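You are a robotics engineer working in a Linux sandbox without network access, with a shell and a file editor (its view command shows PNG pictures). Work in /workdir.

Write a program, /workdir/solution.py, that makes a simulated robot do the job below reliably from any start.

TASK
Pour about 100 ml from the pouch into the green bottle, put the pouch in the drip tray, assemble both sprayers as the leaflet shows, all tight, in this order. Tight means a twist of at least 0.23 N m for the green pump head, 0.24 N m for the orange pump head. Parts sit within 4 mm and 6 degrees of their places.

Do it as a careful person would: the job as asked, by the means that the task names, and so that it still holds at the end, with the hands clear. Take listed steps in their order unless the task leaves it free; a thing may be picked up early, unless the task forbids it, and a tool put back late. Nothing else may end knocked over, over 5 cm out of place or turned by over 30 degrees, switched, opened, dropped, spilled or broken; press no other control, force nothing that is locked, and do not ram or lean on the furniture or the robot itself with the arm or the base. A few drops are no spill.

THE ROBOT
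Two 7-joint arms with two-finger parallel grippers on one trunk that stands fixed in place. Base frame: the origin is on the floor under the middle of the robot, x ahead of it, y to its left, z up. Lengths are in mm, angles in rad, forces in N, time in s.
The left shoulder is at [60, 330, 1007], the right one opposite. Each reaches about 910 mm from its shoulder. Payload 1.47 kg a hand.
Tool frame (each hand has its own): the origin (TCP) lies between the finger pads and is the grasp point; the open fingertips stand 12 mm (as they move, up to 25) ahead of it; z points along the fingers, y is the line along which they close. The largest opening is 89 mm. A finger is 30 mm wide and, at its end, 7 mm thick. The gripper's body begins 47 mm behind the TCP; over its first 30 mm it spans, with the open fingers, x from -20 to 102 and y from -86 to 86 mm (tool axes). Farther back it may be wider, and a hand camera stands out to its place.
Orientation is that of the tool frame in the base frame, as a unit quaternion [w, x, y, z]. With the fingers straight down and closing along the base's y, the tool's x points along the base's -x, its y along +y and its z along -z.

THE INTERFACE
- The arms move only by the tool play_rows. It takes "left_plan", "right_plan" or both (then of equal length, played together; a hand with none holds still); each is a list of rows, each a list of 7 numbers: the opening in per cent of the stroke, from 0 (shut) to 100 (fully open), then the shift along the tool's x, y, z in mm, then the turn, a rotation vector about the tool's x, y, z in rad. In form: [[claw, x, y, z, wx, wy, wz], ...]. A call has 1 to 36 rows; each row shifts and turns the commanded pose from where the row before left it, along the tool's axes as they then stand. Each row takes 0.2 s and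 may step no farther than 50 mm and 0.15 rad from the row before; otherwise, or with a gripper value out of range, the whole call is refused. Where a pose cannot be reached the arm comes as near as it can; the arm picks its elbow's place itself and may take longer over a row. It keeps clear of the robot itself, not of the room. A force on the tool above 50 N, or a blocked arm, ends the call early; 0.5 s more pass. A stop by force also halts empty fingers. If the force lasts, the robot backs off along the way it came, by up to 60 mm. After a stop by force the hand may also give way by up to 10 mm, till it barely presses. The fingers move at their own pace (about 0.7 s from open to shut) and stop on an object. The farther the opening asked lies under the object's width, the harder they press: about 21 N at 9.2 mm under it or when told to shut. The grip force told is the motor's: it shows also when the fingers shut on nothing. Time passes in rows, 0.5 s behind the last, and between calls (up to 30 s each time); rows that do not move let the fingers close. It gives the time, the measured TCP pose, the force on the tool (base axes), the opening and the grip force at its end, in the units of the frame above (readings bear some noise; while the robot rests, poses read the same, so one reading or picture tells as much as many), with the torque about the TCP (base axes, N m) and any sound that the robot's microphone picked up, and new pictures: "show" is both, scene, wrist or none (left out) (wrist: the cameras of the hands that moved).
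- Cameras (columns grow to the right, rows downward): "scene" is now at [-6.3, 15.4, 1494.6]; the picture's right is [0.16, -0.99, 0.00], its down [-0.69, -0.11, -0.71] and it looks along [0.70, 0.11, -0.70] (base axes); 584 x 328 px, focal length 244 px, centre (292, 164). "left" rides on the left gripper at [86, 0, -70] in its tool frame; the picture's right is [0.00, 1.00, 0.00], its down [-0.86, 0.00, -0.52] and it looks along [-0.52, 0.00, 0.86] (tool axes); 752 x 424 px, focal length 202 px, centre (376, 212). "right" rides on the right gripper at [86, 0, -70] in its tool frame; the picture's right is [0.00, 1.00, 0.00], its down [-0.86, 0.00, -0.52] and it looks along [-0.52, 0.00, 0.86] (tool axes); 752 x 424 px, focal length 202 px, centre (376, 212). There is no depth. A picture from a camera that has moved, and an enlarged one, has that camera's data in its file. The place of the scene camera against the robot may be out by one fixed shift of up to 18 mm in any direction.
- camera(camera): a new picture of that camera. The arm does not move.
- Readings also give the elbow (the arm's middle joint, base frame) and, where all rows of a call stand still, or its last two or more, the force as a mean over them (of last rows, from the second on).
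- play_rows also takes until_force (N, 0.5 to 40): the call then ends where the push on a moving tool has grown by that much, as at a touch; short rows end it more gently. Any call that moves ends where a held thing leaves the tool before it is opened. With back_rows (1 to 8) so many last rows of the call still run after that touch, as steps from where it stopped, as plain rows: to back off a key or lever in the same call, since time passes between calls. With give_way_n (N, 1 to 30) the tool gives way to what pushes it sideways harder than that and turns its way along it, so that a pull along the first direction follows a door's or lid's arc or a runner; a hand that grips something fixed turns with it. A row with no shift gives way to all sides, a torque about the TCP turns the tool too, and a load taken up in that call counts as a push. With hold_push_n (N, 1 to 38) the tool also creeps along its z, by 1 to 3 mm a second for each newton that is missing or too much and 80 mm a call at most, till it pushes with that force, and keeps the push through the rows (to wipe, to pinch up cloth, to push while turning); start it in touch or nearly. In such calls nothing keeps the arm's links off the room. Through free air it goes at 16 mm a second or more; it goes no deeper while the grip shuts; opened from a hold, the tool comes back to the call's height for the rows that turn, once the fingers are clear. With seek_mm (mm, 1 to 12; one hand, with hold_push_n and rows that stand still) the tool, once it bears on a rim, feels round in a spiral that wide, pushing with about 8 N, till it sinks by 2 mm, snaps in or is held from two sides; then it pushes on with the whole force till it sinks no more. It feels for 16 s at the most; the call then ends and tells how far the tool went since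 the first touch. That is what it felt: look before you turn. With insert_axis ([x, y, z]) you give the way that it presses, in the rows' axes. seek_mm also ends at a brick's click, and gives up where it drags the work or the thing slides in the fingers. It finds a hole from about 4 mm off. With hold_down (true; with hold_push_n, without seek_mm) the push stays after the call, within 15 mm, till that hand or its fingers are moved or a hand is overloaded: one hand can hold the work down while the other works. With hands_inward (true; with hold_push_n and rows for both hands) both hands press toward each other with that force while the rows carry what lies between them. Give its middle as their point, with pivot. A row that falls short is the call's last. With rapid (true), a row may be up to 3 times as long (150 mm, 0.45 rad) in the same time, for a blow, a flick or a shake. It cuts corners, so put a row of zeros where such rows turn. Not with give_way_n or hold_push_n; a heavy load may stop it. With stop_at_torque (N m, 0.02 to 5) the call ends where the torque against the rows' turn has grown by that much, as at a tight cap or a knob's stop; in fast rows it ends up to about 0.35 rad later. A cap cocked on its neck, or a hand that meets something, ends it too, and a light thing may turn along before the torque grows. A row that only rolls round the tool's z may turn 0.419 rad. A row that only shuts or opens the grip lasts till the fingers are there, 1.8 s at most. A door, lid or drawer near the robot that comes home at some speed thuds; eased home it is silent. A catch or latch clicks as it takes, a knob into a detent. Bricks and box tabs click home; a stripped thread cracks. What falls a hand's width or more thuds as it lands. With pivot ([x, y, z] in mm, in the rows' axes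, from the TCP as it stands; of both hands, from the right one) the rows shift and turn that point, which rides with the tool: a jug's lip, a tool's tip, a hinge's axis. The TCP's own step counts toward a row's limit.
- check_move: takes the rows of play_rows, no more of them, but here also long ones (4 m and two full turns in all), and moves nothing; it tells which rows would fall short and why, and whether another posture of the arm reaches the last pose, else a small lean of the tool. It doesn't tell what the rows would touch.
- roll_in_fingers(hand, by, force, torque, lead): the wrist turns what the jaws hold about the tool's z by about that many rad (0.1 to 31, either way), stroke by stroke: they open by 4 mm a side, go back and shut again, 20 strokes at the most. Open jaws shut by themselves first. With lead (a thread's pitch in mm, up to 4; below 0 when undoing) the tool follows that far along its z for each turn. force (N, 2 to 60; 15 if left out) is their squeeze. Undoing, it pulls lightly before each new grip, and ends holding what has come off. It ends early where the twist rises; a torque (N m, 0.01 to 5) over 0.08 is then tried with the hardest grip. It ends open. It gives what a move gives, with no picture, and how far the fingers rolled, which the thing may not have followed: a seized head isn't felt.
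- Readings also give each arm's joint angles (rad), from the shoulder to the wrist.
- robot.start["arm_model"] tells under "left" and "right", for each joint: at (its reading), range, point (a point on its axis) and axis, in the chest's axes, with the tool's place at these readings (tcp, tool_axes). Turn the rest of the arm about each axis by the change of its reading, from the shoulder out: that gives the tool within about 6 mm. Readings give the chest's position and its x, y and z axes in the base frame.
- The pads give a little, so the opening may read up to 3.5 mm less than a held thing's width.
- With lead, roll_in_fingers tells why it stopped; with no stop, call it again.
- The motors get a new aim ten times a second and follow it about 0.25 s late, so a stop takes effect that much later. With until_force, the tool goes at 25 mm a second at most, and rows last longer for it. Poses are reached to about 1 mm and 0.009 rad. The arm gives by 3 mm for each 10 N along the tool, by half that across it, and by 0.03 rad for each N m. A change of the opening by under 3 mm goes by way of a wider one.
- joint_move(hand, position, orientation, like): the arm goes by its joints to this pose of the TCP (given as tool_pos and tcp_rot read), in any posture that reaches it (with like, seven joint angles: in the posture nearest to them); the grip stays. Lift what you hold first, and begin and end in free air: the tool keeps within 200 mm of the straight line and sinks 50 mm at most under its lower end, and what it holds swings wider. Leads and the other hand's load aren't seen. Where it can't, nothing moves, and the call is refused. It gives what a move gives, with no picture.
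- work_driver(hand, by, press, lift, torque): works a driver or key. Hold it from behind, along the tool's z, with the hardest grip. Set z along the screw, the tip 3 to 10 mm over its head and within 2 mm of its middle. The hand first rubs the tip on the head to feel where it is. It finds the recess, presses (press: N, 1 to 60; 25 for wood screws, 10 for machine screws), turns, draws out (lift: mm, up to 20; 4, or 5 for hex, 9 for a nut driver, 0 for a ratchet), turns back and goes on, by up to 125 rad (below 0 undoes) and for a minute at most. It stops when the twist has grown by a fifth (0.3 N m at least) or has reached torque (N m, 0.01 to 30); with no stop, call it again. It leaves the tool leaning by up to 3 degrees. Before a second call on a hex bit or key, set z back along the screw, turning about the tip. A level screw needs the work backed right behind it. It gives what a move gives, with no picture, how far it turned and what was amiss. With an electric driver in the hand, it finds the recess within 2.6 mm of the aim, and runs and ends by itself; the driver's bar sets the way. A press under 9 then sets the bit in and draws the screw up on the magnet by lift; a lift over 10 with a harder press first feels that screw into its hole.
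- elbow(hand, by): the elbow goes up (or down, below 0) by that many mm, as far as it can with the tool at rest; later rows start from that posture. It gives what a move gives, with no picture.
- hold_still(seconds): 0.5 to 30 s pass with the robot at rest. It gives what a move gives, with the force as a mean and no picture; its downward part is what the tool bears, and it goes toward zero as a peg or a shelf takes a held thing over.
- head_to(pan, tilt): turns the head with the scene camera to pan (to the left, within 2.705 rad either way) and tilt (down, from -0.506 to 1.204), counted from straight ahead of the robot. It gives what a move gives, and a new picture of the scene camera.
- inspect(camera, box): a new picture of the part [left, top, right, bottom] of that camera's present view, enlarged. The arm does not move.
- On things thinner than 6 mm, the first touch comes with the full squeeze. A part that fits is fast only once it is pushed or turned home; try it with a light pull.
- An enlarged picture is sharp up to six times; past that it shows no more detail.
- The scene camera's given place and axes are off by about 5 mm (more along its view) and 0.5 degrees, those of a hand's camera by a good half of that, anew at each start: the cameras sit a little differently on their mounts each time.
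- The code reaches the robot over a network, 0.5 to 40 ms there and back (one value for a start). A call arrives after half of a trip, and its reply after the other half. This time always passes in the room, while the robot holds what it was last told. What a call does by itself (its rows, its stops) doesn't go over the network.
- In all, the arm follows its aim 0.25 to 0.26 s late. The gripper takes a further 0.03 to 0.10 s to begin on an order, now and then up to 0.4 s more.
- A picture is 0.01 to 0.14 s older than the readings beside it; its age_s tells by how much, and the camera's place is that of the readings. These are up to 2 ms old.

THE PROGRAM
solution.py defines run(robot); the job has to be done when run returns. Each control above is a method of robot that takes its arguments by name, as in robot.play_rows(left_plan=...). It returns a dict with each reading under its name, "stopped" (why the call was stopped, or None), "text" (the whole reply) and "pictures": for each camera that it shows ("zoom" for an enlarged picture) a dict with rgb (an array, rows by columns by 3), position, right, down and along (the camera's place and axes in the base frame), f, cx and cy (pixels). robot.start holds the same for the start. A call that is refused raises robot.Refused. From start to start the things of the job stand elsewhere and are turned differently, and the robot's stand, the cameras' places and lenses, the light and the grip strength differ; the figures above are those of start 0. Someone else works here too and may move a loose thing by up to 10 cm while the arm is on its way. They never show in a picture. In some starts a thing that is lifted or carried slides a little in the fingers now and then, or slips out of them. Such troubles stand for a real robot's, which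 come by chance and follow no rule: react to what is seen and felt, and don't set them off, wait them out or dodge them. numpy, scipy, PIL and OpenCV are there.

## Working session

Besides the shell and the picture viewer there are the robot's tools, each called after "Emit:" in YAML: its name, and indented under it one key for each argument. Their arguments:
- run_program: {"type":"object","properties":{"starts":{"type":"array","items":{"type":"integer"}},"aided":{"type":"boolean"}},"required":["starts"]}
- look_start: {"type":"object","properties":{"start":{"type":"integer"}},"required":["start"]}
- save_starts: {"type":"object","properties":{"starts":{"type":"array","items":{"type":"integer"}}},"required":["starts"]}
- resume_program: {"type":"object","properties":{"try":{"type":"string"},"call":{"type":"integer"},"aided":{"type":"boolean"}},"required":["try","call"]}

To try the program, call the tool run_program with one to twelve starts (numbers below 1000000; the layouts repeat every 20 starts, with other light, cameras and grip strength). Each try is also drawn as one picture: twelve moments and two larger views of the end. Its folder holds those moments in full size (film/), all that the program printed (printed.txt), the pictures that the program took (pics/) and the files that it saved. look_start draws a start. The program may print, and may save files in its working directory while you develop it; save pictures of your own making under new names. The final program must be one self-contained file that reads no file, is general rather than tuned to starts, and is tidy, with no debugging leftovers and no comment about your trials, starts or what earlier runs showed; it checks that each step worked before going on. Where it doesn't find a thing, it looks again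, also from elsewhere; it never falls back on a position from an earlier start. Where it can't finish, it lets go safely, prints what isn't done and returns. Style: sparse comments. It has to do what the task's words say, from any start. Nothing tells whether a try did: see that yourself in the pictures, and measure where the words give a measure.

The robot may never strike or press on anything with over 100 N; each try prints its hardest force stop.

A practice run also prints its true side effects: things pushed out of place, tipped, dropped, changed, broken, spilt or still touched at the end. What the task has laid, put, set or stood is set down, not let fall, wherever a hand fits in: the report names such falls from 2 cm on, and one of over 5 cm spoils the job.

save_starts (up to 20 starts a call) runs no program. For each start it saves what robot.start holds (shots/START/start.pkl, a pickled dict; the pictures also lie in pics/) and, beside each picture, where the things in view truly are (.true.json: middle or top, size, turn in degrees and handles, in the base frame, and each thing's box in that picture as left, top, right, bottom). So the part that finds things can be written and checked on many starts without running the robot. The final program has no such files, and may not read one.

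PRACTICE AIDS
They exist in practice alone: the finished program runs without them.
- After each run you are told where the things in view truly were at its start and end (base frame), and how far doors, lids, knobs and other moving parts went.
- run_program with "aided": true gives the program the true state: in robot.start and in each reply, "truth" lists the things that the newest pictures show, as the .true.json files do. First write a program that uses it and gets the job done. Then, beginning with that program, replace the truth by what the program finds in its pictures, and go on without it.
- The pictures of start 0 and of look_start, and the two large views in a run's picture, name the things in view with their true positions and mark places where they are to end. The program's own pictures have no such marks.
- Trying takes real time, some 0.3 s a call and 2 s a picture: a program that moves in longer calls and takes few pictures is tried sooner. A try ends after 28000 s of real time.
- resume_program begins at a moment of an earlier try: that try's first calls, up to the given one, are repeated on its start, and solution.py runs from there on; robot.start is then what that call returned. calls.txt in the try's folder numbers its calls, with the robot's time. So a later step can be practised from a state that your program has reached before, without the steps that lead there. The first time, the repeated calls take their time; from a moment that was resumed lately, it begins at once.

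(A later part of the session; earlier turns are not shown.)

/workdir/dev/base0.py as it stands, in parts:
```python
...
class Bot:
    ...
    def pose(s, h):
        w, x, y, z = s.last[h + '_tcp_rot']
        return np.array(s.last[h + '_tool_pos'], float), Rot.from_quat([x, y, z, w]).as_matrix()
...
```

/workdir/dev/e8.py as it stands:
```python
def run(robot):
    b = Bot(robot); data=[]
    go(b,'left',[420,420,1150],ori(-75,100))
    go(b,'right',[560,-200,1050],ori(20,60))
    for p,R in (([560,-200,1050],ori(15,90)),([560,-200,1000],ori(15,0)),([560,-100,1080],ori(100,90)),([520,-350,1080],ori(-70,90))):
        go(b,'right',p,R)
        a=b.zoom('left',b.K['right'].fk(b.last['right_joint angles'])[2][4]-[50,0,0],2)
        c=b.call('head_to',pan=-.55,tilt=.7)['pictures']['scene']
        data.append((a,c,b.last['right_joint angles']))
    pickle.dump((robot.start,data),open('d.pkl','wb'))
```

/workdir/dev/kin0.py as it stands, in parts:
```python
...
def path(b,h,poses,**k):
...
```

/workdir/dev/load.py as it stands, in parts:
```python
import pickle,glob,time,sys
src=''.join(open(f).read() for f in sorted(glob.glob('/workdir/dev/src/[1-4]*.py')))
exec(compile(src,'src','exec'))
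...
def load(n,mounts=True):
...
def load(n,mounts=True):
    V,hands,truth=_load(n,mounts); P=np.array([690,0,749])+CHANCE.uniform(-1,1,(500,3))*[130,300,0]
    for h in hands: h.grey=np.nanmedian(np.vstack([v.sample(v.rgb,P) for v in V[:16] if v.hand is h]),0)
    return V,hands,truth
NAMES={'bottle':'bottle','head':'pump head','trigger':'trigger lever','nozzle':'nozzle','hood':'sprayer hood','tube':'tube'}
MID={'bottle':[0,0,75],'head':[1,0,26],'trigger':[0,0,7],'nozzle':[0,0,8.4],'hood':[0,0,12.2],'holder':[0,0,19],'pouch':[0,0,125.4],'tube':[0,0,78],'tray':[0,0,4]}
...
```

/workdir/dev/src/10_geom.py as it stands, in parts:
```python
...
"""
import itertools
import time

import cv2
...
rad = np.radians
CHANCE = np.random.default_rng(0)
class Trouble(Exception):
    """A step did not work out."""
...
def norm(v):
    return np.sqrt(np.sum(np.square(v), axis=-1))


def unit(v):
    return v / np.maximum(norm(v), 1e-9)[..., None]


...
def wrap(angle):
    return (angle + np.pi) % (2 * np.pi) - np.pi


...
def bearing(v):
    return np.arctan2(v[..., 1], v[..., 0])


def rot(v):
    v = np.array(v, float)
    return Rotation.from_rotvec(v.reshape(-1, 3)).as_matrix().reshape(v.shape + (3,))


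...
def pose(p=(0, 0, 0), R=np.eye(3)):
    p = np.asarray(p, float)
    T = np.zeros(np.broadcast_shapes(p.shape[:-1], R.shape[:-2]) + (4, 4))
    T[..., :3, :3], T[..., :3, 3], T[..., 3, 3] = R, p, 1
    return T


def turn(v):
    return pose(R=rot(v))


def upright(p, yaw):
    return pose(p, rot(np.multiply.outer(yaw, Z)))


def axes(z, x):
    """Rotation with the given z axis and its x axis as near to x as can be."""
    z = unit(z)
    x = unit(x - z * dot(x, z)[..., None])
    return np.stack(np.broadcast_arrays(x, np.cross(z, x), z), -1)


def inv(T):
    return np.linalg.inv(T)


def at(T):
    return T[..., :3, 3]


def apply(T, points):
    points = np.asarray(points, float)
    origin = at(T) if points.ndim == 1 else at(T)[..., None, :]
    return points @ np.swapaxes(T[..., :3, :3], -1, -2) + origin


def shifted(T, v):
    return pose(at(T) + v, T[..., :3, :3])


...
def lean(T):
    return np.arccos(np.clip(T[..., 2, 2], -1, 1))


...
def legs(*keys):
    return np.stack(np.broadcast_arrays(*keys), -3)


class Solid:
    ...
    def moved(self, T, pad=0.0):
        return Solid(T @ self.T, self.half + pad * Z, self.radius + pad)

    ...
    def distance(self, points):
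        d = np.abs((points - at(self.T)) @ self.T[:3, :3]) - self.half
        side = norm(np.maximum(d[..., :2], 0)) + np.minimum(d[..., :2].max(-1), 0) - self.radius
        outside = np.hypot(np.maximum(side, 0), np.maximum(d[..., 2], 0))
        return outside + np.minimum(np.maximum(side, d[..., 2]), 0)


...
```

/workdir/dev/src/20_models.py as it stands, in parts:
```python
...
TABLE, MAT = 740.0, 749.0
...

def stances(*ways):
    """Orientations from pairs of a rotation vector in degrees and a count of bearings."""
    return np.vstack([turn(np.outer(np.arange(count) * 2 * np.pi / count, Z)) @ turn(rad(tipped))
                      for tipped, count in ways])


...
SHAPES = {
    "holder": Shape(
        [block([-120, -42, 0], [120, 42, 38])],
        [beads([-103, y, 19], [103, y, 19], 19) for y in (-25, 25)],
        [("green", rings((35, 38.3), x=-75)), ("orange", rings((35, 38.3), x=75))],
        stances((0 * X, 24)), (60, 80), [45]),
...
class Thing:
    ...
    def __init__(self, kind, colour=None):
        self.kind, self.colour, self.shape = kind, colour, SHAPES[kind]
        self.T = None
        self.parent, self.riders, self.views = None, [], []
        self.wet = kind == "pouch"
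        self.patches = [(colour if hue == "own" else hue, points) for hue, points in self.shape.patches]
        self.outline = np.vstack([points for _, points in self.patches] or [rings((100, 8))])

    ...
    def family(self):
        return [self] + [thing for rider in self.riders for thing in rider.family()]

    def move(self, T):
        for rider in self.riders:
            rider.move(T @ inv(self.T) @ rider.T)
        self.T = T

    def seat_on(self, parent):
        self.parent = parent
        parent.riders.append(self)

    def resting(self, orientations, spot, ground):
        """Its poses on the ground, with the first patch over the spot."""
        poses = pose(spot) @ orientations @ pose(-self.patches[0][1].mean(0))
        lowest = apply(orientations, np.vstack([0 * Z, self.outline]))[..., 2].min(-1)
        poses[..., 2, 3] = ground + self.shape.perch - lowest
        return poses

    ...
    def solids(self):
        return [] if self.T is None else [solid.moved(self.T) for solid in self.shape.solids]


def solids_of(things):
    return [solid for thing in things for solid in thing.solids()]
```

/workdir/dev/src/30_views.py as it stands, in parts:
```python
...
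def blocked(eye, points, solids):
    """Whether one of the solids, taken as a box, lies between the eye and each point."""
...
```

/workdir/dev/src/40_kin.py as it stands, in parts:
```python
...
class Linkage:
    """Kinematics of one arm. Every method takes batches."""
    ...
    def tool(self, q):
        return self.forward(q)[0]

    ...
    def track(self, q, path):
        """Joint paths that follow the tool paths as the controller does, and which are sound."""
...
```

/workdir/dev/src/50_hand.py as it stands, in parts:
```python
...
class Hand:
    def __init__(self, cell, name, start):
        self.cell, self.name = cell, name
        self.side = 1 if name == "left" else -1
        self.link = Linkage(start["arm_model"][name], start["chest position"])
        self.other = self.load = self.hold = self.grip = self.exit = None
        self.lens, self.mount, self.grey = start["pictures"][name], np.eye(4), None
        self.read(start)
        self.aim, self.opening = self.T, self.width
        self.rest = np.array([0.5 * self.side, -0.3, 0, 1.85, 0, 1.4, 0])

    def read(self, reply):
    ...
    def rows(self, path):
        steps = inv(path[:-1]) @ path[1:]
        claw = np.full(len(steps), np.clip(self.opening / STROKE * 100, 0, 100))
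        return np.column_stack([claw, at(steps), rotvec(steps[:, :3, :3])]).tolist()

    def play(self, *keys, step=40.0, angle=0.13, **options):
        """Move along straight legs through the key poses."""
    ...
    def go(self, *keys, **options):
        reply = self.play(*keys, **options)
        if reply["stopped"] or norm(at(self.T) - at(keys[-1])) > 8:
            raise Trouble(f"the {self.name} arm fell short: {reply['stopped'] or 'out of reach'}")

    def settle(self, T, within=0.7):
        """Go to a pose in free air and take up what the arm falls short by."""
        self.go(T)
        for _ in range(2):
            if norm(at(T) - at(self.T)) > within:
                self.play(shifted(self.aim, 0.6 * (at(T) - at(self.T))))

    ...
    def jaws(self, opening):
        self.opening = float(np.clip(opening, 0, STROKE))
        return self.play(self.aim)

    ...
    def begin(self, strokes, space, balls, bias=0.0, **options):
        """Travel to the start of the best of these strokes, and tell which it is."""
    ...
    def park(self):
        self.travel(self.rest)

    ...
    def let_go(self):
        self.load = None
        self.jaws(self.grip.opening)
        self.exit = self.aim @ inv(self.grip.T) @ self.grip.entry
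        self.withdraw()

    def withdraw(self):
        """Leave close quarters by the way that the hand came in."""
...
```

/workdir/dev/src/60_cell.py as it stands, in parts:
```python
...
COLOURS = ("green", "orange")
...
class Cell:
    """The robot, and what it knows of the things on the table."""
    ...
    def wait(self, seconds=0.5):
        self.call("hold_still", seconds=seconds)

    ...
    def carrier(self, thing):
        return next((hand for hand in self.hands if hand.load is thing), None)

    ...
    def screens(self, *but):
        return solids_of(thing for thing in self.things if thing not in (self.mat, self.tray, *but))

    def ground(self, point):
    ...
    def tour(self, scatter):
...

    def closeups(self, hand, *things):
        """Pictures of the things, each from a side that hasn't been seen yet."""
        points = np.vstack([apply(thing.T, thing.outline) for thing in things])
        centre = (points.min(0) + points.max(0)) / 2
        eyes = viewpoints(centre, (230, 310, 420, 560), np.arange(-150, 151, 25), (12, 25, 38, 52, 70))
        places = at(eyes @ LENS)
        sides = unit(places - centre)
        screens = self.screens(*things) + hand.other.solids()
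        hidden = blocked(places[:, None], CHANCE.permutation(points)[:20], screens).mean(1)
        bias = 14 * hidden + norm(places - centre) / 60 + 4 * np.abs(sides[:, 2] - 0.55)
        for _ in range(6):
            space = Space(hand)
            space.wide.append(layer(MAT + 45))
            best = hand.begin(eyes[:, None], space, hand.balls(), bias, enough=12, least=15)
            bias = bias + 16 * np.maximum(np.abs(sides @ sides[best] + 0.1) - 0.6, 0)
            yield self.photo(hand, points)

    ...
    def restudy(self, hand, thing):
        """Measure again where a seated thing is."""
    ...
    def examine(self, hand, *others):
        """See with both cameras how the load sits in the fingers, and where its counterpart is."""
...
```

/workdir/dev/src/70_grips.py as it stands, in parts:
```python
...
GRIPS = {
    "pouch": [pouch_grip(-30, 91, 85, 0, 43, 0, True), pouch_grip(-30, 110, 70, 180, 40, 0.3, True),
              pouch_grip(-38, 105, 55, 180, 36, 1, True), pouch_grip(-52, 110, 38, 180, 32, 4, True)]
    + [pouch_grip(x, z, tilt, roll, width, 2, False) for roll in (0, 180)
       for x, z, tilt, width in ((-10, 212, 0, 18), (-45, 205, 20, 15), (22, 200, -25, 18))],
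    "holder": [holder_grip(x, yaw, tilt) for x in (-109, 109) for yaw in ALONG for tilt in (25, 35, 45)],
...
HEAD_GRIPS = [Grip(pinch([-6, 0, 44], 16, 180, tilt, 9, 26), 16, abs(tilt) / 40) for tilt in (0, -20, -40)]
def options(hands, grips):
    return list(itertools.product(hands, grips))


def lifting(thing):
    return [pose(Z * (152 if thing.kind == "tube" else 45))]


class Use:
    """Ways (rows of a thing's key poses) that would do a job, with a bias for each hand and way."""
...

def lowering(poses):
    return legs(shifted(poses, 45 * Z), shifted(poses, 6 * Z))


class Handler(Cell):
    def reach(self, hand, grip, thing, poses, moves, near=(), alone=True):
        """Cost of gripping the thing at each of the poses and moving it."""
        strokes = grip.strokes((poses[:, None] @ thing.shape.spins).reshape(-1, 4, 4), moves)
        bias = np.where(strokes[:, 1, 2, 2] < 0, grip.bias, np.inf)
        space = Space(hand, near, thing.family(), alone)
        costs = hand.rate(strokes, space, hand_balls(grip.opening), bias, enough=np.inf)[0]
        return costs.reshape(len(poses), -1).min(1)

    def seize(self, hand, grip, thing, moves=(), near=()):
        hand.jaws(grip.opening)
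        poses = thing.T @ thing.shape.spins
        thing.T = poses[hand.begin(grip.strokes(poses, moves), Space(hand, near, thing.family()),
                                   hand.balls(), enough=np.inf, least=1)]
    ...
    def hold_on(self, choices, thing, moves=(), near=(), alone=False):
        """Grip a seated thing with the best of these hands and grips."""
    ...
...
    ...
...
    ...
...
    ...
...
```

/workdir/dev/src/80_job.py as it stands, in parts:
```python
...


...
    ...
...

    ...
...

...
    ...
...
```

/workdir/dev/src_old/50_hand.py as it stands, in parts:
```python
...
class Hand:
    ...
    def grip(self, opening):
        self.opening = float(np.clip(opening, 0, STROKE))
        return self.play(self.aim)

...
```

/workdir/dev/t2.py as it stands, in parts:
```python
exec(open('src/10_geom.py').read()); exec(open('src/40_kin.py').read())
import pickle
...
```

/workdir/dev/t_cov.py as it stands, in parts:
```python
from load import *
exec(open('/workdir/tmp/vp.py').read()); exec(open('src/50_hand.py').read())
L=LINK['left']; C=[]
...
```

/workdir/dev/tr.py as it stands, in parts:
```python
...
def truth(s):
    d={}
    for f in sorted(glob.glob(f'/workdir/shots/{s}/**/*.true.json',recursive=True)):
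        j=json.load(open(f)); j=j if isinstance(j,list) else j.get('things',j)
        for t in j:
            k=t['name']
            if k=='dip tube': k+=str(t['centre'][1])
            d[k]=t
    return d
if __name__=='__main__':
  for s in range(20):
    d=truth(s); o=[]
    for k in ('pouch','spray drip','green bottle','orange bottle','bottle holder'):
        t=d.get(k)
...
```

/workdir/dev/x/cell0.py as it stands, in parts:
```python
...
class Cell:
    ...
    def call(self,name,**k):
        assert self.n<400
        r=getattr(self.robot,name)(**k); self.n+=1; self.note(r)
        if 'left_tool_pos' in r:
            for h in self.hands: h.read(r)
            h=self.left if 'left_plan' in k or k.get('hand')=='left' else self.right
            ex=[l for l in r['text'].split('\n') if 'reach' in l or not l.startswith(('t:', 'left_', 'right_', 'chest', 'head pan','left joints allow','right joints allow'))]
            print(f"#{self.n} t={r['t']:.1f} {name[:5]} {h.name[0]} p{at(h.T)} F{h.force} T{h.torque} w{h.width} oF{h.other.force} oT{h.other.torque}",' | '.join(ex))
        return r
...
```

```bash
        hand, grip = choices[np.argmin(costs)]
        if alone:
            hand.other.park()
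        self.seize(hand, grip, thing, moves, near)
        return hand

    def pick(self, hand, grip, thing):
        if hand.load is not thing:
            hand.other.park()
            self.seize(hand, grip, thing, lifting(thing))
            hand.load, hand.exit = thing, lifting(thing)[0] @ hand.aim
            hand.withdraw()

    def set_down(self, hand, use):
        thing = hand.load
        goal = shifted(use.begin(hand)[-1], -6 * Z)
        if thing.kind in ("pouch", "bottle"):
            self.examine(hand)
            hand.other.park()
        hand.settle(shifted(goal, 16 * Z) @ inv(hand.hold))
        if not hand.feel(-28 * Z, 2.5, step=2) or thing.T[2, 3] > goal[2, 3] + 12:
            raise Trouble(f"the {thing} does not come to rest where it should")
        hand.let_go()
        thing.move(goal)

    def free_spots(self, thing, home, avoid=()):
        """Roomy places on the mat, those near home first."""
        grid = apply(self.mat.T, np.mgrid[-130:131:15, -400:401:20, 14:15].reshape(3, -1).T)
        grid = grid[grid[:, 0] > grid[:, 0].min() + (25 if thing is self.pouch else -1)]
        room = np.min([solid.distance(grid) - (35 if solid.extent()[2] > 35 else 0)
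                       for solid in [*self.screens(thing), *self.tray.solids(), *avoid]], 0)
        score = np.where(room > 25, np.minimum(room, 70) - norm(grid[:, :2] - home) / 5, -np.inf)
        while np.isfinite(score.max()):
            spot = grid[score.argmax()]
            score[norm(grid - spot) < 45] = -np.inf
            yield spot

    def aside(self, thing, home, avoid=()):
        """The use of standing the thing upright in some free place."""
        level = stances((0 * X, 12))
        spots_ = list(itertools.islice(self.free_spots(thing, home, avoid), 8))
        if not spots_:
            raise Trouble(f"there is no room for the {thing}")
        poses = np.vstack([thing.resting(level, spot, MAT) for spot in spots_])
        return Use(self, thing, lowering(poses), np.repeat(np.arange(len(spots_)), 12), any_grip=True)

    def stepping_stone(self, thing, choices, now, later):
        """Which choice of hand and grip should set the thing down, and how, to get a better one."""
        orientations = thing.shape.stances
        if thing.wet or thing.kind in ("bottle", "head"):
            orientations = orientations[orientations[:, 2, 2] > 0.9]
        plans = []
        for spot in itertools.islice(self.free_spots(thing, [590, 0]), 10):
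            poses = thing.resting(orientations, spot, MAT)
            get, put = (np.array([self.reach(*choice, thing, shifted(poses, z * Z), lifting(thing))
                                  for choice in choices]) for z in (0, 6))
            get += 8 * (poses[:, 2, 2] < 0.9)
            onward = (get + later[:, None]).min(0)
            onward = np.minimum(onward, 15 + (get + (put + onward).min(1)[:, None]).min(0))
            total = now[:, None] + put + onward
            i, j = np.unravel_index(total.argmin(), total.shape)
            plans.append((total[i, j], i, poses[j]))
            if total[i, j] < 12 + 6 * len(plans):
                break
        cost, i, T = min(plans, key=lambda plan: plan[0], default=(np.inf, 0, None))
        if np.isinf(cost):
            raise Trouble(f"no hand can get hold of the {thing}")
        return choices[i], Use(self, thing, lowering(T @ thing.shape.spins), any_grip=True)

    def take(self, thing, use, then=None):
        """Get the thing into a hand with a grip that suits the use, and if possible the next one."""
        choices = options(self.hands, GRIPS[thing.kind])
        later = np.array([use.costs(*choice).min() for choice in choices])
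        if then:
            later += [min(then.costs(*choice).min(), 7) for choice in choices]
        for _ in range(4):
            hand = self.carrier(thing)
            if hand:
                now = np.array([0 if choice == (hand, hand.grip) else np.inf for choice in choices])
            else:
                self.study(thing)
                now = np.array([self.reach(*choice, thing, thing.T[None], lifting(thing))[0]
                                for choice in choices]) + self.whim(len(choices))
            if np.isfinite(now + later).any():
                hand, grip = choices[np.argmin(now + later)]
                self.pick(hand, grip, thing)
                return hand
            if thing.kind == "tube" or np.isinf(now.min() + later.min()):
                break
            (hand, grip), stone = self.stepping_stone(thing, choices, now, later)
            self.pick(hand, grip, thing)
            self.set_down(hand, stone)
        raise Trouble(f"no hand can bring the {thing} to its place")

    def bring(self, thing, use):
        self.set_down(self.take(thing, use), use)
E
cat > src/80_job.py <<'E'


# ---------------------------------------------------------------- the job

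LIP = np.array([61, 0, 231.0])
DOSE, ML_PER_MM, ML_PER_NEWTON = 100, 1.95, 102
RUN_DOWN, LEAD, TIGHT = 5.6, 0.58, 0.42  # mm, mm per rad, N m

# A part goes along `way` to `T`, both in its parent's frame. It starts `standoff` mm before,
# meets the `rim` so many mm before if it is off by more than `play`, and `stops` this near if not.
Seat = collections.namedtuple("Seat", "T way standoff rim play stops")
SEATS = {
    "bottle": Seat(pose([75, 0, 8]), -Z, 50, 30, 1.8, 6),
    "tube": Seat(pose([0, 0, 9]), -Z, 156, 141, 2.0, 3.5),
    "head": Seat(pose([0, 0, 140.3]), -Z, 42, 13, 1.5, 4),
    "trigger": Seat(pose([24, 0, 21.5], axes(X, -Z)), -X, 65, 18, 1.5, 3),
    "nozzle": Seat(pose([34.3, 0, 43.5], axes(X, -Z)), -X, 55, 8, 2.0, 6),
    "hood": Seat(pose([-9, 0, 33]), -Z, 50, 21, 2.0, 5),
}
FEELERS = np.vstack([0 * X, heading(rad([0, 180, 120, 300, 60, 240])), 2 * heading(rad(np.arange(20, 380, 40)))])


def tipping(mouth, way, degrees):
    """Poses of the pouch as it tips toward a bearing, till its lip is just over the bottle's mouth."""
    tilt = rad(np.array(degrees, float))
    above = np.maximum(10 + 24 / np.tan(np.clip(tilt, 0.25, 1.57)), 230 * np.cos(tilt) - 120)
    before = 3 + 35 * np.cos(np.minimum(1.3 * tilt, 1.57)) ** 2
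    lip = mouth + np.outer(above, Z) - np.outer(before, heading(way))
    return pose(lip, rot(way * Z) @ rot(np.outer(tilt, Y))) @ pose(-LIP)


def blueness(view, bottle):
    """How blue the bottle's far wall looks at each mm over its floor, up to the label."""
    ahead = unit((at(bottle.T) - at(view.T)) * (X + Y))
    points = (at(bottle.T) + 20 * ahead + np.outer(np.arange(-10, 10, 0.5), np.cross(Z, ahead))
              + np.outer(np.arange(3, 54), Z)[:, None])
    red, _, blue = view.sample(view.rgb, points).mean(1).T
    return np.log((blue + 4) / (red + 4))


def swivels(T, angle):
    return [about(at(T), share * angle * Z) for share in (1 / 3, 2 / 3, 1)]


class Job(Handler):
    def __init__(self, robot):
        super().__init__(robot)
        self.setbacks, self.full_weight = 0, None

    def whim(self, count):
        """Some chance in the choices after a setback, so as not to try the same again."""
        return CHANCE.uniform(0, 2, count) * self.setbacks

    def pouring(self, T):
        ways = rad(np.arange(-180, 180, 15))
        tips = np.array([tipping(at(T) + 150 * Z, way, range(0, 100, 16)) for way in ways])
        return Use(self, self.pouch, tips, self.whim(len(ways)), [self.parts["bottle", "green"]], lets_go=False)

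    def stowing(self):
        askew = np.tile([0, 10, -10, 20, -20, 28, -28], 2)
        poses = self.tray.T @ upright(4 * Z, rad(askew + np.repeat([0, 180], 7)))
        return Use(self, self.pouch, lowering(poses), np.abs(askew) / 12, [self.tray], any_grip=True)

    def weigh(self, hand, seconds):
        self.wait(seconds)
        return -hand.force[2] * ML_PER_NEWTON

    def watch(self, hand, bottle, way):
        """Bring the camera down to where it sees the liquid's level edge on."""
        centre = at(bottle.T) + 45 * Z
        bearings = np.degrees(way) + np.arange(70, 291, 10)
        eyes = np.vstack([viewpoints(centre, (200, 260, 340, 440), bearings, (0, 7, 14, 22), roll)
                          for roll in (0, np.pi)])
        places = at(eyes @ LENS)
        points = apply(bottle.T, rings((12, 20), (12, 35), (12, 50))[::6])
        hidden = blocked(places[:, None], points, self.screens(bottle) + hand.other.solids()).mean(1)
        bias = 40 * hidden + norm(places - centre) / 100 + 8 * unit(places - centre)[:, 2]
        hand.begin(eyes[:, None], Space(hand), hand.balls(), bias, enough=20, least=12)

    def trickle(self, hand, bottle, way):
        """Tip the pouch bit by bit until it runs, and back when the bottle has its dose."""
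        def tip_to(*degrees):
            hand.go(*tipping(at(bottle.T) + 150 * Z, way, degrees) @ inv(hand.hold))

        def look():
            return blueness(self.photo(hand.other, apply(bottle.T, rings((26, 0), (26, 160)))), bottle)

        empty, tilt, levels, losses = look(), 72, [0] * 3, []
        tip_to(68, 70, tilt)
        try:
            while tilt < 97:
                levels.append(ML_PER_MM * np.argmax(np.append(0, np.nancumsum(look() - empty - 0.08))))
                losses.append(self.full_weight + hand.force[2] * ML_PER_NEWTON)
                flow = np.clip((levels[-1] - levels[-4]) / 3, 0, 8)
                if levels[-1] + 2 * flow > DOSE - 5 or sum(losses[-6:]) / 6 > DOSE + 10:
                    break
                if flow < 1.2:
                    tilt += 0.4
                    tip_to(tilt)
        finally:
            tip_to(*np.arange(tilt - 2, 60, -2))

    def pour(self):
        bottle = self.parts["bottle", "green"]
        for colour in COLOURS:
            fallen = self.parts["bottle", colour]
            if lean(fallen.T) > 0.5 and fallen is bottle:
                self.bring(fallen, self.aside(fallen, [640, 60]))
        choices = options(self.hands, GRIPS["pouch"][:3])
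        handy = (np.abs(at(bottle.T)[:2] - [645, 40]) < [90, 190]).all() and lean(bottle.T) < 0.1
        if not handy or all(np.isinf(self.pouring(bottle.T).costs(*choice).min()) for choice in choices):
            self.bring(bottle, self.aside(bottle, [640, 60]))
        use = self.pouring(bottle.T)
        hand = self.take(self.pouch, use, self.stowing())
        way = bearing(use.begin(hand)[0, :3, 0])
        if self.full_weight is None:
            self.full_weight = self.weigh(hand, 30)
        self.examine(hand, bottle)
        hand.other.park()
        hand.go(*tipping(at(bottle.T) + 150 * Z, way, range(0, 66, 4)) @ inv(hand.hold))
        self.examine(hand, bottle)
        hand.settle(tipping(at(bottle.T) + 150 * Z, way, [66])[0] @ inv(hand.hold))
        if not bottle.wet or self.full_weight - self.weigh(hand, 30) < DOSE - 15:
            self.watch(hand.other, bottle, way)
            bottle.wet = True
            self.trickle(hand, bottle, way)
        hand.other.park()
        hand.go(*tipping(at(bottle.T) + 150 * Z, way, range(56, -1, -4)) @ inv(hand.hold))
        hand.exit = None
        poured = self.full_weight - self.weigh(hand, 30)
        print(f"Poured {poured:.0f} ml.")
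        if poured < DOSE - 15:
            raise Trouble("too little has run into the bottle")

    def stow(self):
        self.bring(self.pouch, self.stowing())
        self.study(self.pouch)
        foot = apply(inv(self.tray.T) @ self.pouch.T, self.pouch.outline[self.pouch.outline[:, 2] < 1])
        if lean(self.pouch.T) > 0.1 or (np.abs(foot[:, :2]) > [92, 50]).any():
            raise Trouble("the pouch does not stand in the tray")
        self.pouch.seat_on(self.tray)

    def crowding(self, poses):
        """The loose things, and for each whether it is in the way of the holder at each pose."""
        things = [thing for thing in self.loose() if thing.kind not in ("holder", "tube")]
        crowds = []
        for thing in things:
            local = np.abs(apply(inv(poses) @ thing.T, thing.shape.balls[:, :3]))[..., :2]
            beside = norm(np.maximum(local - [120, 42], 0)) - thing.shape.balls[:, 3]
            to_axis = norm(np.abs(apply(inv(poses), thing.middle()))[:, :2] - [75, 0])
            crowds.append((beside.min(1) < 22) | (to_axis < 100))
        return things, np.array(crowds)

    def site_holder(self):
        """Have the holder where both hands can work on both bottles, with room round it."""
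        holder = self.holder
        sites = np.array([holder.T] + [upright([x, y, MAT], rad(yaw + askew)) for x, y, yaw, askew in
                                       itertools.product(range(575, 650, 15), range(-80, 61, 20), (-90, 90), (-15, 0, 15))])
        left, right = (norm((apply(sites, [[-75, 0, 0], [75, 0, 0]]) - hand.link.shoulder)[..., :2])
                       for hand in self.hands)
        corners = apply(inv(self.mat.T) @ sites, mirrored((-120, 42, 0), (120, 42, 0)))
        fixed = clearance(apply(sites, holder.shape.balls[:, :3]), 60, solids_of([self.stand, self.tray]))
        workable = ((np.minimum(left, right) < 640) & (np.maximum(left, right) < 730)).all(1)
        workable &= (corners[..., 0].min(1) > -168) & (fixed > 0)
        things, crowds = self.crowding(sites)
        cost = (2 * crowds.sum(0) + np.maximum(left, right).max(1) / 30 + norm(twist(holder.T, sites))
                + 2 * (np.arange(len(sites)) > 0) + self.whim(len(sites)) + np.where(workable, 0, np.inf))
        best = cost.argmin()
        reserved = [block([-135, -55, 0], [135, 55, 100]).moved(sites[best])]
        for thing in sorted(itertools.compress(things, crowds[:, best]), key=lambda thing: -thing.middle()[2]):
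            self.bring(thing, self.aside(thing, [600, np.copysign(270, thing.T[1, 3])], reserved))
        if best > 0:
            self.bring(holder, Use(self, holder, lowering(sites[[best]])))
        self.study(holder)
        if norm(at(holder.T) - at(sites[best])) > 20 or lean(holder.T) > 0.05:
            raise Trouble("the holder does not stand where it should")

    def seat(self, part, parent):
        seat = SEATS[part.kind]
        if part.kind == "bottle" and part.colour == "green":
            return seat._replace(T=shifted(seat.T, -150 * X))
        return seat

    def ways_in(self, part, parent, poses):
        seat = self.seat(part, parent)
        ways = legs(shifted(seat.T, -seat.standoff * seat.way), seat.T)
        return (poses[:, None, None] @ ways @ part.shape.spins[:, None]).reshape(-1, 2, 4, 4)

    def insert(self, hand, parent, planned):
        """Push the load to its seat. Where it bears on the rim, feel for the opening close by."""
        part, seat = hand.load, self.seat(hand.load, parent)
        goal = parent.T @ seat.T
        if len(part.shape.spins) > 1 or len(parent.shape.spins) > 1:
            goal = pose(at(goal), axes(goal[:3, 2], planned[:3, 0]))
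        way = parent.T[:3, :3] @ seat.way
        target, self.sounds = goal @ inv(hand.hold), ""
        for offset in seat.play * FEELERS @ goal[:3, :3].T:
            hand.settle(shifted(target, offset - (seat.rim + 6) * way), 0.5)
            hand.exit = shifted(hand.aim, (seat.rim + 6 - seat.standoff) * way)
            hand.feel((seat.rim + 11) * way, 3, step=2 + seat.rim / 50)
            if "snap" in self.sounds or (at(target) - at(hand.T)) @ way < seat.stops:
                return goal, way
            hand.go(shifted(hand.aim, -4 * way))
        raise Trouble(f"the {part} does not go in")

    def drop_in(self, part, parent):
        use = Use(self, part, self.ways_in(part, parent, parent.T[None]), near=[parent, self.holder])
        hand = self.take(part, use)
        planned = use.begin(hand)[-1]
        self.examine(hand, parent)
        goal, _ = self.insert(hand, parent, planned)
        part.seat_on(parent)
        hand.other.park()
        hand.let_go()
        part.move(goal)

    def fit_bottle(self, colour):
        if not self.parts["bottle", colour].parent:
            self.drop_in(self.parts["bottle", colour], self.holder)

    def fit_tube(self, colour):
        if not self.parts["tube", colour].parent:
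            self.drop_in(self.parts["tube", colour], self.parts["bottle", colour])

    def twist_felt(self, hand):
        readings = []
        for _ in range(4):
            self.wait()
            readings.append((hand.torque[2] - hand.other.torque[2]) / 2)
        return np.mean(readings)

    def screw(self, hand, head, bottle):
        """Run the head down in half turns while the bottle can still slip, then tighten it by feel."""
        start, depth = hand.T, bottle.T[2, 3] + SEATS["head"].T[2, 3] - head.T[2, 3]

        def wound(stroke, angle, push):
            sunk = min(LEAD * (stroke * np.pi + angle), RUN_DOWN - np.clip(depth, 0, RUN_DOWN))
            return about(at(head.T), -angle * Z) @ shifted(start, -(sunk + push) * Z)

        hand.other.jaws(49)
        felt = [0] * 6
        for stroke in range(6):
            if stroke == 3:
                hand.other.jaws(0)
            for angle in np.linspace(0, np.pi, 40)[1:] if stroke >= 3 else ():
                hand.go(wound(stroke, angle, 4), angle=0.03)
                felt.append(self.twist_felt(hand))
                if np.mean(felt[-3:]) > TIGHT or np.mean(felt[-2:]) > TIGHT + 0.1 or np.mean(felt[-6:]) > TIGHT - 0.07:
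                    hand.go(wound(stroke, angle - 0.03, 0))
                    return
            if stroke < 3:
                hand.go(*(wound(stroke, angle, 5) for angle in np.linspace(0, np.pi, 5)), angle=0.14)
            hand.go(wound(stroke, np.pi, 0))
            hand.jaws(hand.grip.opening)
            hand.go(*(wound(stroke, angle, -28) for angle in np.linspace(np.pi, 0, 3)), wound(stroke + 1, 0, 0),
                    step=15, angle=0.145)
            hand.jaws(0)
        raise Trouble(f"the {head} does not get tight")

    def fit_head(self, colour):
        head, bottle, tube = (self.parts[kind, colour] for kind in ("head", "bottle", "tube"))
        near = [bottle, tube, self.holder]
        if head.parent:
            hand = self.hold_on(options(self.hands, GRIPS["head"][:2]), head, swivels(head.T, -3.2), near, True)
            self.hold_on(options([hand.other], BODY_GRIPS), bottle, near=near)
        else:
            ways = self.ways_in(head, bottle, bottle.T @ stances((0 * X, 24)))
            ways = np.concatenate([ways] + [move @ ways[:, 1:] for move in swivels(bottle.T, -3.2)], 1)
            use = Use(self, head, ways, self.whim(len(ways)), near)
            for hand in self.hands:
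                use.bias[hand] += min(self.reach(hand.other, grip, bottle, bottle.T[None], (), near)[0]
                                      for grip in BODY_GRIPS)
            hand = self.take(head, use)
            planned = use.begin(hand)[0]
            self.examine(hand, bottle)
            self.hold_on(options([hand.other], BODY_GRIPS), bottle, near=near)
            self.insert(hand, bottle, planned)
            hand.load = None
            head.seat_on(bottle)
        self.screw(hand, head, bottle)
        yaw = bearing((hand.T @ hand.hold)[:3, 0])
        head.T = upright([*at(hand.T @ hand.hold)[:2], MAT + 8 + SEATS["head"].T[2, 3] - RUN_DOWN], yaw)
        hand.let_go()
        hand.other.let_go()
        hand.other.park()

    def swivel(self, head, yaw):
        """Turn a sprayer in the holder so that it points this way."""
        angle = wrap(yaw - bearing(head.T[:3, 0]))
        if abs(angle) < 0.04:
            return
        top = next((part for part in head.riders if part.kind == "hood"), head)
        choices = options(self.hands, [grip for grip in GRIPS[top.kind] if grip.fits and grip.T[2, 2] < -0.99])
        hand = self.hold_on(choices, top, swivels(head.T, angle), head.parent.family(), True)
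        moves = swivels(head.T, angle)
        hand.go(*(move @ hand.aim for move in moves), angle=0.1)
        head.parent.move(moves[-1] @ head.parent.T)
        hand.let_go()
        self.restudy(hand, head)

    def press_home(self, hand, goal, way):
        part = hand.load
        for _ in range(8):
            if "snap" in self.sounds or -hand.force @ way > 14:
                break
            hand.play(shifted(hand.aim, 2 * way))
        hand.play(goal @ inv(hand.hold))
        if "snap" not in self.sounds:
            raise Trouble(f"the {part} has not snapped in")

    def sideways(self, part, head, yaws):
        """The use of fitting a part from the front, with the head at any of these bearings."""
        poses = upright(at(head.T), yaws)
        use = Use(self, part, self.ways_in(part, head, poses), near=[head.parent], skip=head.family())
        for hand in self.hands:
            steadying = np.min([self.reach(hand.other, grip, head, poses, (), head.parent.family())
                                for grip in HEAD_GRIPS], 0)
            use.bias[hand] += np.repeat(steadying + 2 * (yaws != yaws[0]) + self.whim(len(yaws)),
                                        len(part.shape.spins))
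        return use

    def snap_on(self, kind, colour):
        part, head = self.parts[kind, colour], self.parts["head", colour]
        if part.parent:
            return
        if kind == "hood":
            use = Use(self, part, self.ways_in(part, head, head.T[None]), near=[head.parent], skip=head.family())
        hand = self.take(part, use)
        planned = use.begin(hand)[-1]
        self.examine(hand, head)
        if kind != "hood":
            self.hold_on(options([hand.other], HEAD_GRIPS), head, near=head.parent.family() + [part])
        goal, way = self.insert(hand, head, planned)
        self.press_home(hand, goal, way)
E
```

```text
(no output)
```

```bash
cd /workdir/dev; python3 - <<'E'
p='src/80_job.py'; s=open(p).read()
a=s.index("    def swivel(self"); s=s[:a]+'''    def swivel(self, head, yaw):
        """Turn a sprayer in the holder so that it points this way."""
        for _ in range(3):
            hand = self.hands[int(head.T[1, 3] < 0)]
            hand.other.park()
            self.restudy(hand, head)
            angle = wrap(yaw - bearing(head.T[:3, 0]))
            if abs(angle) < 0.05:
                return
            top = next((part for part in head.riders if part.kind == "hood"), head)
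            grips = [grip for grip in GRIPS[top.kind] if grip.fits and grip.T[2, 2] < -0.99]
            moves = swivels(head.T, angle)
            hand = self.hold_on(options(self.hands, grips), top, moves, head.parent.family(), True)
            hand.go(*(move @ hand.aim for move in moves), angle=0.1)
            head.parent.move(moves[-1] @ head.parent.T)
            hand.let_go()
        raise Trouble(f"the {head} does not turn")

    def press_home(self, hand, goal, way):
        """Push till the part snaps in. If that isn't heard, try it with a light pull."""
        for _ in range(7):
            if "snap" in self.sounds or -hand.force @ way > 14:
                break
            hand.play(shifted(hand.aim, 2 * way))
        if "snap" not in self.sounds:
            hand.play(shifted(goal, -5 * way) @ inv(hand.hold))
            self.wait(6)
            if hand.force @ way < (2.5 if hand.other.grip else 0.4):
                raise Trouble(f"the {hand.load} has not snapped in")
        hand.play(shifted(hand.aim, way * ((at(goal @ inv(hand.hold)) - at(hand.aim)) @ way)))

    def snapping(self, part, head, poses):
        """The use of fitting a part to the head at any of its poses."""
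        use = Use(self, part, self.ways_in(part, head, poses), near=[head.parent], skip=head.family())
        for hand in self.hands if part.kind != "hood" else ():
            steadying = [self.reach(hand.other, grip, head, poses, (), head.parent.family()) for grip in HEAD_GRIPS]
            bias = np.min(steadying, 0) + 2 * (np.arange(len(poses)) > 0) + self.whim(len(poses))
            use.bias[hand] += np.repeat(bias, len(part.shape.spins))
        return use

    def present(self, head, part):
        """Turn the head toward the hand that will bring the part."""
        yaws = bearing(head.T[:3, 0]) + rad(np.arange(0, 360, 15))
        use = self.snapping(part, head, upright(at(head.T), yaws))
        costs = [use.costs(*choice) + min(self.reach(*choice, part, part.T[None], lifting(part))[0], 10)
                 for choice in options(self.hands, GRIPS[part.kind])]
        self.swivel(head, yaws[np.min(costs, 0).argmin() // len(part.shape.spins)])

    def snap_on(self, kind, colour):
        part, head = self.parts[kind, colour], self.parts["head", colour]
        if part.parent:
            return
        if not self.carrier(part):
            self.present(head, part)
        use = self.snapping(part, head, head.T[None])
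        hand = self.take(part, use)
        planned = use.begin(hand)[-1]
        self.examine(hand, head)
        if kind != "hood":
            self.hold_on(options([hand.other], HEAD_GRIPS), head, near=head.parent.family())
        goal, way = self.insert(hand, head, planned)
        self.press_home(hand, goal, way)
        hand.load, part.T = None, goal
        head.merge(part)
        hand.let_go()
        hand.other.withdraw()

    def line_up(self):
        for colour in COLOURS:
            self.swivel(self.parts["head", colour], bearing(self.holder.T[:3, 0]))
        self.park()

    def free_hands(self, keep):
        """Back out of close quarters, and set down what is held unless it is of a kind to keep."""
        for hand in sorted(self.hands, key=lambda hand: not hand.load):
            with contextlib.suppress(Trouble):
                hand.withdraw()
        for hand in self.hands:
            thing = hand.load
            if thing and thing.kind not in keep:
                with contextlib.suppress(Trouble):
                    hand.other.park()
                    back = Use(self, thing, lowering(hand.origin[None], 156), near=[self.stand])
                    self.set_down(hand, back if thing.kind == "tube" else self.aside(thing, at(hand.origin)[:2]))

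    def attempt(self, step, *arguments):
        """Do a step. After a setback, clear the hands, look round again and start the step over."""
        for self.setbacks in range(6):
            try:
                if self.setbacks:
                    self.free_hands(keep=SHAPES if self.setbacks % 2 else ["tube"])
                if (self.setbacks or self.unseen) and not any(hand.load for hand in self.hands):
                    self.survey()
                step(*arguments)
                return True
            except (Trouble, self.robot.Refused) as trouble:
                print(f"Setback: {trouble}.")
        return False

    def steps(self):
        yield "pour into the green bottle", self.pour
        yield "put the pouch in the drip tray", self.stow
        yield "set out the holder", self.site_holder
        for kind, step in (("bottle", self.fit_bottle), ("tube", self.fit_tube), ("head", self.fit_head)):
            for colour in COLOURS:
                yield f"fit the {colour} sprayer's {kind}", step, colour
        for colour in COLOURS:
            for kind in ("trigger", "nozzle", "hood"):
                yield f"fit the {colour} {kind}", self.snap_on, kind, colour
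        yield "line up the sprayers", self.line_up


def run(robot):
    job = Job(robot)
    steps = list(job.steps())
    while steps and job.attempt(*steps[0][1:]):
        print(f"Done: {steps.pop(0)[0]}.")
    if steps:
        with contextlib.suppress(Trouble, robot.Refused):
            job.free_hands(keep=())
            job.park()
        print(f"Not done: {', '.join(name for name, *_ in steps)}.")
'''
a=s.index("    def whim"); b=s.index("    def pouring"); whim=s[a:b]; s=s[:a]+s[b:]
s=s.replace('''    def __init__(self, robot):
        super().__init__(robot)
        self.setbacks, self.full_weight = 0, None
''','''    full_weight = None
''')
s=s.replace('''        for colour in COLOURS:
            fallen = self.parts["bottle", colour]
            if lean(fallen.T) > 0.5 and fallen is bottle:
                self.bring(fallen, self.aside(fallen, [640, 60]))
''','')
s=s.replace('''        part.seat_on(parent)
        hand.other.park()
        hand.let_go()
        part.move(goal)
''','''        hand.load, part.T = None, goal
        part.seat_on(parent)
        hand.let_go()
''')
s=s.replace("for share in (1 / 3, 2 / 3, 1)]","for share in (0.25, 0.5, 0.75, 1)]")
open(p,'w').write(s)

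p='src/70_grips.py'; s=open(p).read()
s=s.replace("class Handler(Cell):\n",'class Handler(Cell):\n    """Picks things up and sets them down."""\n\n    setbacks = 0\n\n'+whim)
s=s.replace('''def lowering(poses):
    return legs(shifted(poses, 45 * Z)''','''def lowering(poses, height=45):
    return legs(shifted(poses, height * Z)''')
s=s.replace('''        goal = shifted(use.begin(hand)[-1], -6 * Z)
''','''        above, goal = use.begin(hand)
        goal = shifted(goal, -6 * Z)
''').replace('''        hand.settle(shifted(goal, 16 * Z) @ inv(hand.hold))
        if not hand.feel(-28 * Z, 2.5, step=2) or''','''        hand.settle(above @ inv(hand.hold))
        if not hand.feel(at(goal) - at(above) - 12 * Z, 2.5, step=2.5) or''').replace('''        hand.let_go()
        thing.move(goal)
''','''        hand.load, thing.T = None, goal
        hand.let_go()
''').replace("hand.load, hand.exit = thing, lifting","hand.load, hand.origin, hand.exit = thing, thing.T, lifting")
open(p,'w').write(s)

p='src/50_hand.py'; s=open(p).read()
s=s.replace("self.grip = self.exit = None","self.grip = self.origin = self.exit = None")
s=s.replace('''        self.load = None
        self.jaws(self.grip.opening)
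        self.exit = self.aim''','''        self.exit = self.aim''')
open(p,'w').write(s)

p='src/20_models.py'; s=open(p).read()
s=s.replace("self.parent, self.riders, self.views = None, [], []","self.parent, self.riders, self.views, self.pieces = None, [], [], [self]")
s=s.replace('''    def resting(''','''    def merge(self, part):
        """Take on a part of the same colour, which from now on is seen as one with it."""
        part.seat_on(self)
        self.pieces.append(part)
        self.outline = np.vstack([self.patches[0][1], apply(inv(self.T) @ part.T, part.outline)])
        self.patches = [(self.colour, self.outline)]

    def resting(''')
open(p,'w').write(s)

p='src/60_cell.py'; s=open(p).read()
s=s.replace('''        return solids_of(thing for thing in self.things if thing not in (self.mat, self.tray, *but))
''','''        but = [self.mat, self.tray, *(piece for thing in but for piece in thing.pieces)]
        return solids_of(thing for thing in self.things if thing not in but)
''')
s=s.replace('''        screens = self.screens(*things) + hand.other.solids()
        hidden = blocked(places[:, None], CHANCE.permutation(points)[:20], screens).mean(1)
        bias = 14 * hidden + norm(places - centre) / 60 + 4 * np.abs(sides[:, 2] - 0.55)
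''','''        bias = norm(places - centre) / 60 + 4 * np.abs(sides[:, 2] - 0.55)
        bias += sum(self.clutter(places[:, None], thing, hand.other.solids()) for thing in things)
''')
s=s.replace('''    def closeups(''','''    def clutter(self, eyes, thing, arm):
        """How badly, from each eye, the thing is hidden or runs together with others of its colour."""
        points = CHANCE.choice(apply(thing.T, thing.outline), 24)
        alike = solids_of(other for other in self.things if other not in thing.pieces
                          and thing.patches[0][0] in [hue for hue, _ in other.patches])
        return (12 * blocked(eyes, points, self.screens(thing) + arm).mean(1)
                + 5 * blocked(eyes, 3 * points - 2 * eyes, alike).any(1))

    def closeups(''')
open(p,'w').write(s)
p='src/10_geom.py'; s=open(p).read()
s=s.replace("import itertools\nimport time\n","import collections\nimport contextlib\nimport itertools\n")
open(p,'w').write(s)
E
cat > mock.py <<'E'
import pickle,glob,time,sys,traceback,inspect as _i
sys.path.insert(0,'/workdir/dev')
from tr import truth
src=''.join(open(f).read() for f in sorted(glob.glob('/workdir/dev/src/*.py')))
open('/tmp/src_all.py','w').write(src)
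exec(compile(src,'/tmp/src_all.py','exec'))
np.set_printoptions(precision=1,suppress=True,linewidth=200)
NAMES={'bottle':'bottle','head':'pump head','trigger':'trigger lever','nozzle':'nozzle','hood':'sprayer hood'}
MID={'bottle':[0,0,75],'head':[1,0,26],'trigger':[0,0,7],'nozzle':[0,0,8.4],'hood':[0,0,12.2],'holder':[0,0,19],'pouch':[0,0,125.4],'tube':[0,0,78],'tray':[0,0,4]}
VERB='-v' in sys.argv
class Robot:
    class Refused(Exception): pass
    def __init__(s,n):
        s.start=pickle.load(open(f'/workdir/shots/{n%20}/start.pkl','rb')); s.n=n; s.calls=0; s.t=0; s.pics=0
        s.link={k:Linkage(s.start['arm_model'][k],s.start['chest position']) for k in('left','right')}
        s.q={k:np.array(s.start[k+'_joint angles'])*s.link[k].signs for k in s.link}; s.w={k:88.9 for k in s.link}; s.T={k:s.link[k].tool(s.q[k]) for k in s.link}
        s.start.update(s.reply())
    def reply(s):
        r=dict(text='',stopped=None); s.calls+=1
        for k in s.link:
            T=s.link[k].tool(s.q[k])
            r.update({k+'_tool_pos':at(T),k+'_tcp_rot':np.roll(Rotation.from_matrix(T[:3,:3]).as_quat(),1),k+'_joint angles':s.q[k]*s.link[k].signs,k+'_width':s.w[k],k+'_torque':np.zeros(3),k+'_force':np.zeros(3)})
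        return r
    def hold_still(s,seconds): s.t+=seconds; return s.reply()
    def joint_move(s,hand,position,orientation,like):
        s.q[hand]=np.array(like)*s.link[hand].signs; s.T[hand]=s.link[hand].tool(s.q[hand]); s.t+=3; return s.reply()
    def play_rows(s,left_plan=None,right_plan=None,**o):
        k='left' if left_plan else 'right'; rows=np.array(left_plan or right_plan); P=[s.T[k]]
        assert norm(rows[:,1:4]).max()<=50 and norm(rows[:,4:]).max()<=.15
        for r in rows: P.append(P[-1]@pose(r[1:4],rot(r[4:])))
        J,ok=s.link[k].track(s.q[k][None],np.array(P)[None]); s.q[k]=J[0,-1]; s.T[k]=P[-1]; s.t+=.5+.2*len(rows)
        if not ok[0]: print('   UNSOUND',k,[f.function for f in _i.stack()[3:7]],J[0,-1].round(2).tolist())
        h=s.job.hands[k=='right']; s.w[k]=max(rows[-1,0]*.889,h.grip.width if h.grip else 0)
        return s.reply()
def survey(self):
    self.robot.job=self; self.park()
    if self.mat.T is not None: return
    self.tour(0); self.unseen=[]
    n=self.robot.n; d=truth(n%20); R=np.random.default_rng(n)
    tubes=[t for k,t in d.items() if k.startswith('dip tube')]
    if len(tubes)<2: tubes=[dict(centre=[710,y,848],yaw=-90) for y in(-244,-296)]
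    for c,t in zip(COLOURS,tubes): self.parts['tube',c].T=pose(np.array(t['centre'])-78*Z)
    a,b=(at(self.parts['tube',c].T) for c in COLOURS); self.stand.T=upright([*((a+b)/2)[:2],MAT],bearing(b-a)); self.mat.T=pose([690,self.stand.T[1,3]+300,TABLE])
    t=d.get('spray drip',dict(top=[800,300],yaw=-90)); self.tray.T=upright([*t['top'][:2],MAT],rad(t['yaw']))
    todo=[]
    for th in self.things:
        if th.T is not None: continue
        t=d.get({'holder':'bottle holder','pouch':'pouch'}.get(th.kind) or th.colour+' '+NAMES[th.kind])
        if t is None or (n>=20 and th.kind not in('holder','pouch') and R.random()<.3): todo.append((th,t)); continue
        tl=t.get('tilt',0); tl=tl if tl>60 else 0; O=upright(0*Z,rad(t['yaw']))@turn(rad(tl)*X)
        th.T=th.resting(O,np.array(t['centre']),MAT); th.T[:2,3]=(t['centre']-apply(O,MID[th.kind]))[:2]
    for th,t in todo:
        while 1:
            p=np.array([R.uniform(530,800),R.uniform(-400,400),760]) if t is None else np.r_[t['centre'][:2]+R.uniform(-70,70,2),760]
            if p[0]>490 and min(s.distance(p) for s in self.screens()+self.tray.solids())>38: break
        th.T=th.resting(upright(0*Z,R.uniform(0,7)),p,MAT)
Cell.survey=survey
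def photo(self,hand,points=None,box=None): self.wait(); self.robot.pics+=1
Cell.photo=photo
def recognise(thing,*a):
    T=thing.T
    if len(thing.shape.spins)>1 and abs(T[2,2])<.7: T=pose(at(T),axes(T[:3,2],Z))
    return T,1,1
def align(thing,poses,*a,**k): return poses,[1],[1]
def is_gone(*a): return False
def feel(self,shift,force,step=3):
    who=sys._getframe(1).f_code.co_name; cut={'clasp':0,'set_down':12,'insert':5}[who]
    self.play(shifted(self.aim,shift-unit(shift)*cut),step=step); self.cell.sounds='snap'*(who=='insert' and self.load.kind in('trigger','hood','nozzle'))
    if who=='set_down': self.cell.robot.moved.append(f'{self.load}>{at(self.load.T)[:2].round().astype(int)}')
    if VERB: print('   ',who,self.name,self.load or sys._getframe(1).f_locals['thing'],at(self.T),'tilt',np.degrees(np.arccos(-self.T[2,2])).round(),self.grip.width)
    return cut>0
Hand.feel=feel
Job.twist_felt=lambda s,h:.6
Job.weigh=lambda s,h,t:170 if s.parts['bottle','green'].wet else 270
def blueness(v,b): blueness.n+=1; return (np.arange(51)<2*(blueness.n-28))*1.
_p=print
def print(*a):
    if VERB or not str(a[0]).startswith(('Done','Poured')): _p(*[str(x)[:130] for x in a])
    if VERB and str(a[0]).startswith('Setback'): _p([f'{f.name}:{f.lineno}' for f in traceback.extract_tb(sys.exc_info()[2])])
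_tr=Job.trickle
def trickle(s,*a): s.full_weight=0; _tr(s,*a); s.full_weight=270
Job.trickle=trickle
if __name__=='__main__':
  for n in [int(a) for a in sys.argv[1:] if a.isdigit()]:
    t0=time.process_time(); r=Robot(n); r.moved=[]; blueness.n=0; run(r); _p(f'== {n}: calls {r.calls} t {r.t:.0f} pics {r.pics} cpu {time.process_time()-t0:.0f}',*r.moved,flush=True)
E
export OMP_NUM_THREADS=1 OPENBLAS_NUM_THREADS=1; timeout 500 python3 mock.py 1 -v 2>&1 | tail -80
```

```text
Traceback (most recent call last):
  File "/workdir/dev/mock.py", line 6, in <module>
    exec(compile(src,'/tmp/src_all.py','exec'))
    ~~~~^^^^^^^^^^^^^^^^^^^^^^^^^^^^^^^^^^^^^^^
  File "/tmp/src_all.py", line 236, in <module>
    "holder": Shape(
              ~~~~~^
  File "/tmp/src_all.py", line 230, in __init__
    self.spins = stances((0 * X, 12 if is_round else 1))
                 ~~~~~~~^^^^^^^^^^^^^^^^^^^^^^^^^^^^^^^^
TypeError: 'numpy.ndarray' object is not callable
```

```bash
cd /workdir/dev; sed -i 's/\bstances((/attitudes((/g; s/def stances(/def attitudes(/' src/*.py; export OMP_NUM_THREADS=1 OPENBLAS_NUM_THREADS=1; timeout 500 python3 mock.py 1 -v 2>&1 | tail -80
```

```text
    clasp left green bottle [770.  121.6 909.4] tilt 40.0 33.6
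    set_down left green bottle [765.5  52.6 909.4] tilt 40.0 33.6
Setback: no hand can bring the pouch to its place.
['attempt:1879', 'pour:1614', 'take:1507']
    clasp left green bottle [765.5  52.6 909.4] tilt 40.0 33.6
    set_down left green bottle [765.5  52.6 909.4] tilt 40.0 33.6
Setback: no hand can bring the pouch to its place.
['attempt:1879', 'pour:1614', 'take:1507']
    clasp right green bottle [765.3  41.8 907.3] tilt 55.0 33.6
    set_down right green bottle [765.3  41.8 907.3] tilt 55.0 33.6
Setback: no hand can bring the pouch to its place.
['attempt:1879', 'pour:1614', 'take:1507']
    clasp left green bottle [765.5  52.6 909.4] tilt 40.0 33.6
    set_down left green bottle [765.5  52.6 909.4] tilt 40.0 33.6
Setback: no hand can bring the pouch to its place.
['attempt:1879', 'pour:1614', 'take:1507']
    clasp left green bottle [765.5  47.4 909.4] tilt 40.0 33.6
    set_down left green bottle [765.5  47.4 909.4] tilt 40.0 33.6
Setback: no hand can bring the pouch to its place.
['attempt:1879', 'pour:1614', 'take:1507']
    clasp left green bottle [765.5  47.4 909.4] tilt 40.0 33.6
    set_down left green bottle [765.5  47.4 909.4] tilt 40.0 33.6
Setback: no hand can bring the pouch to its place.
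['attempt:1879', 'pour:1614', 'take:1507']
Not done: pour into the green bottle, put the pouch in the drip tray, set out the holder, fit the green sprayer's bottle, fit the 
== 1: calls 316 t 629 pics 86 cpu 22 green bottle>[770  50] green bottle>[770  50] green bottle>[770  50] green bottle>[770  50] green bottle>[770  50] green bottle>[770  50]
```

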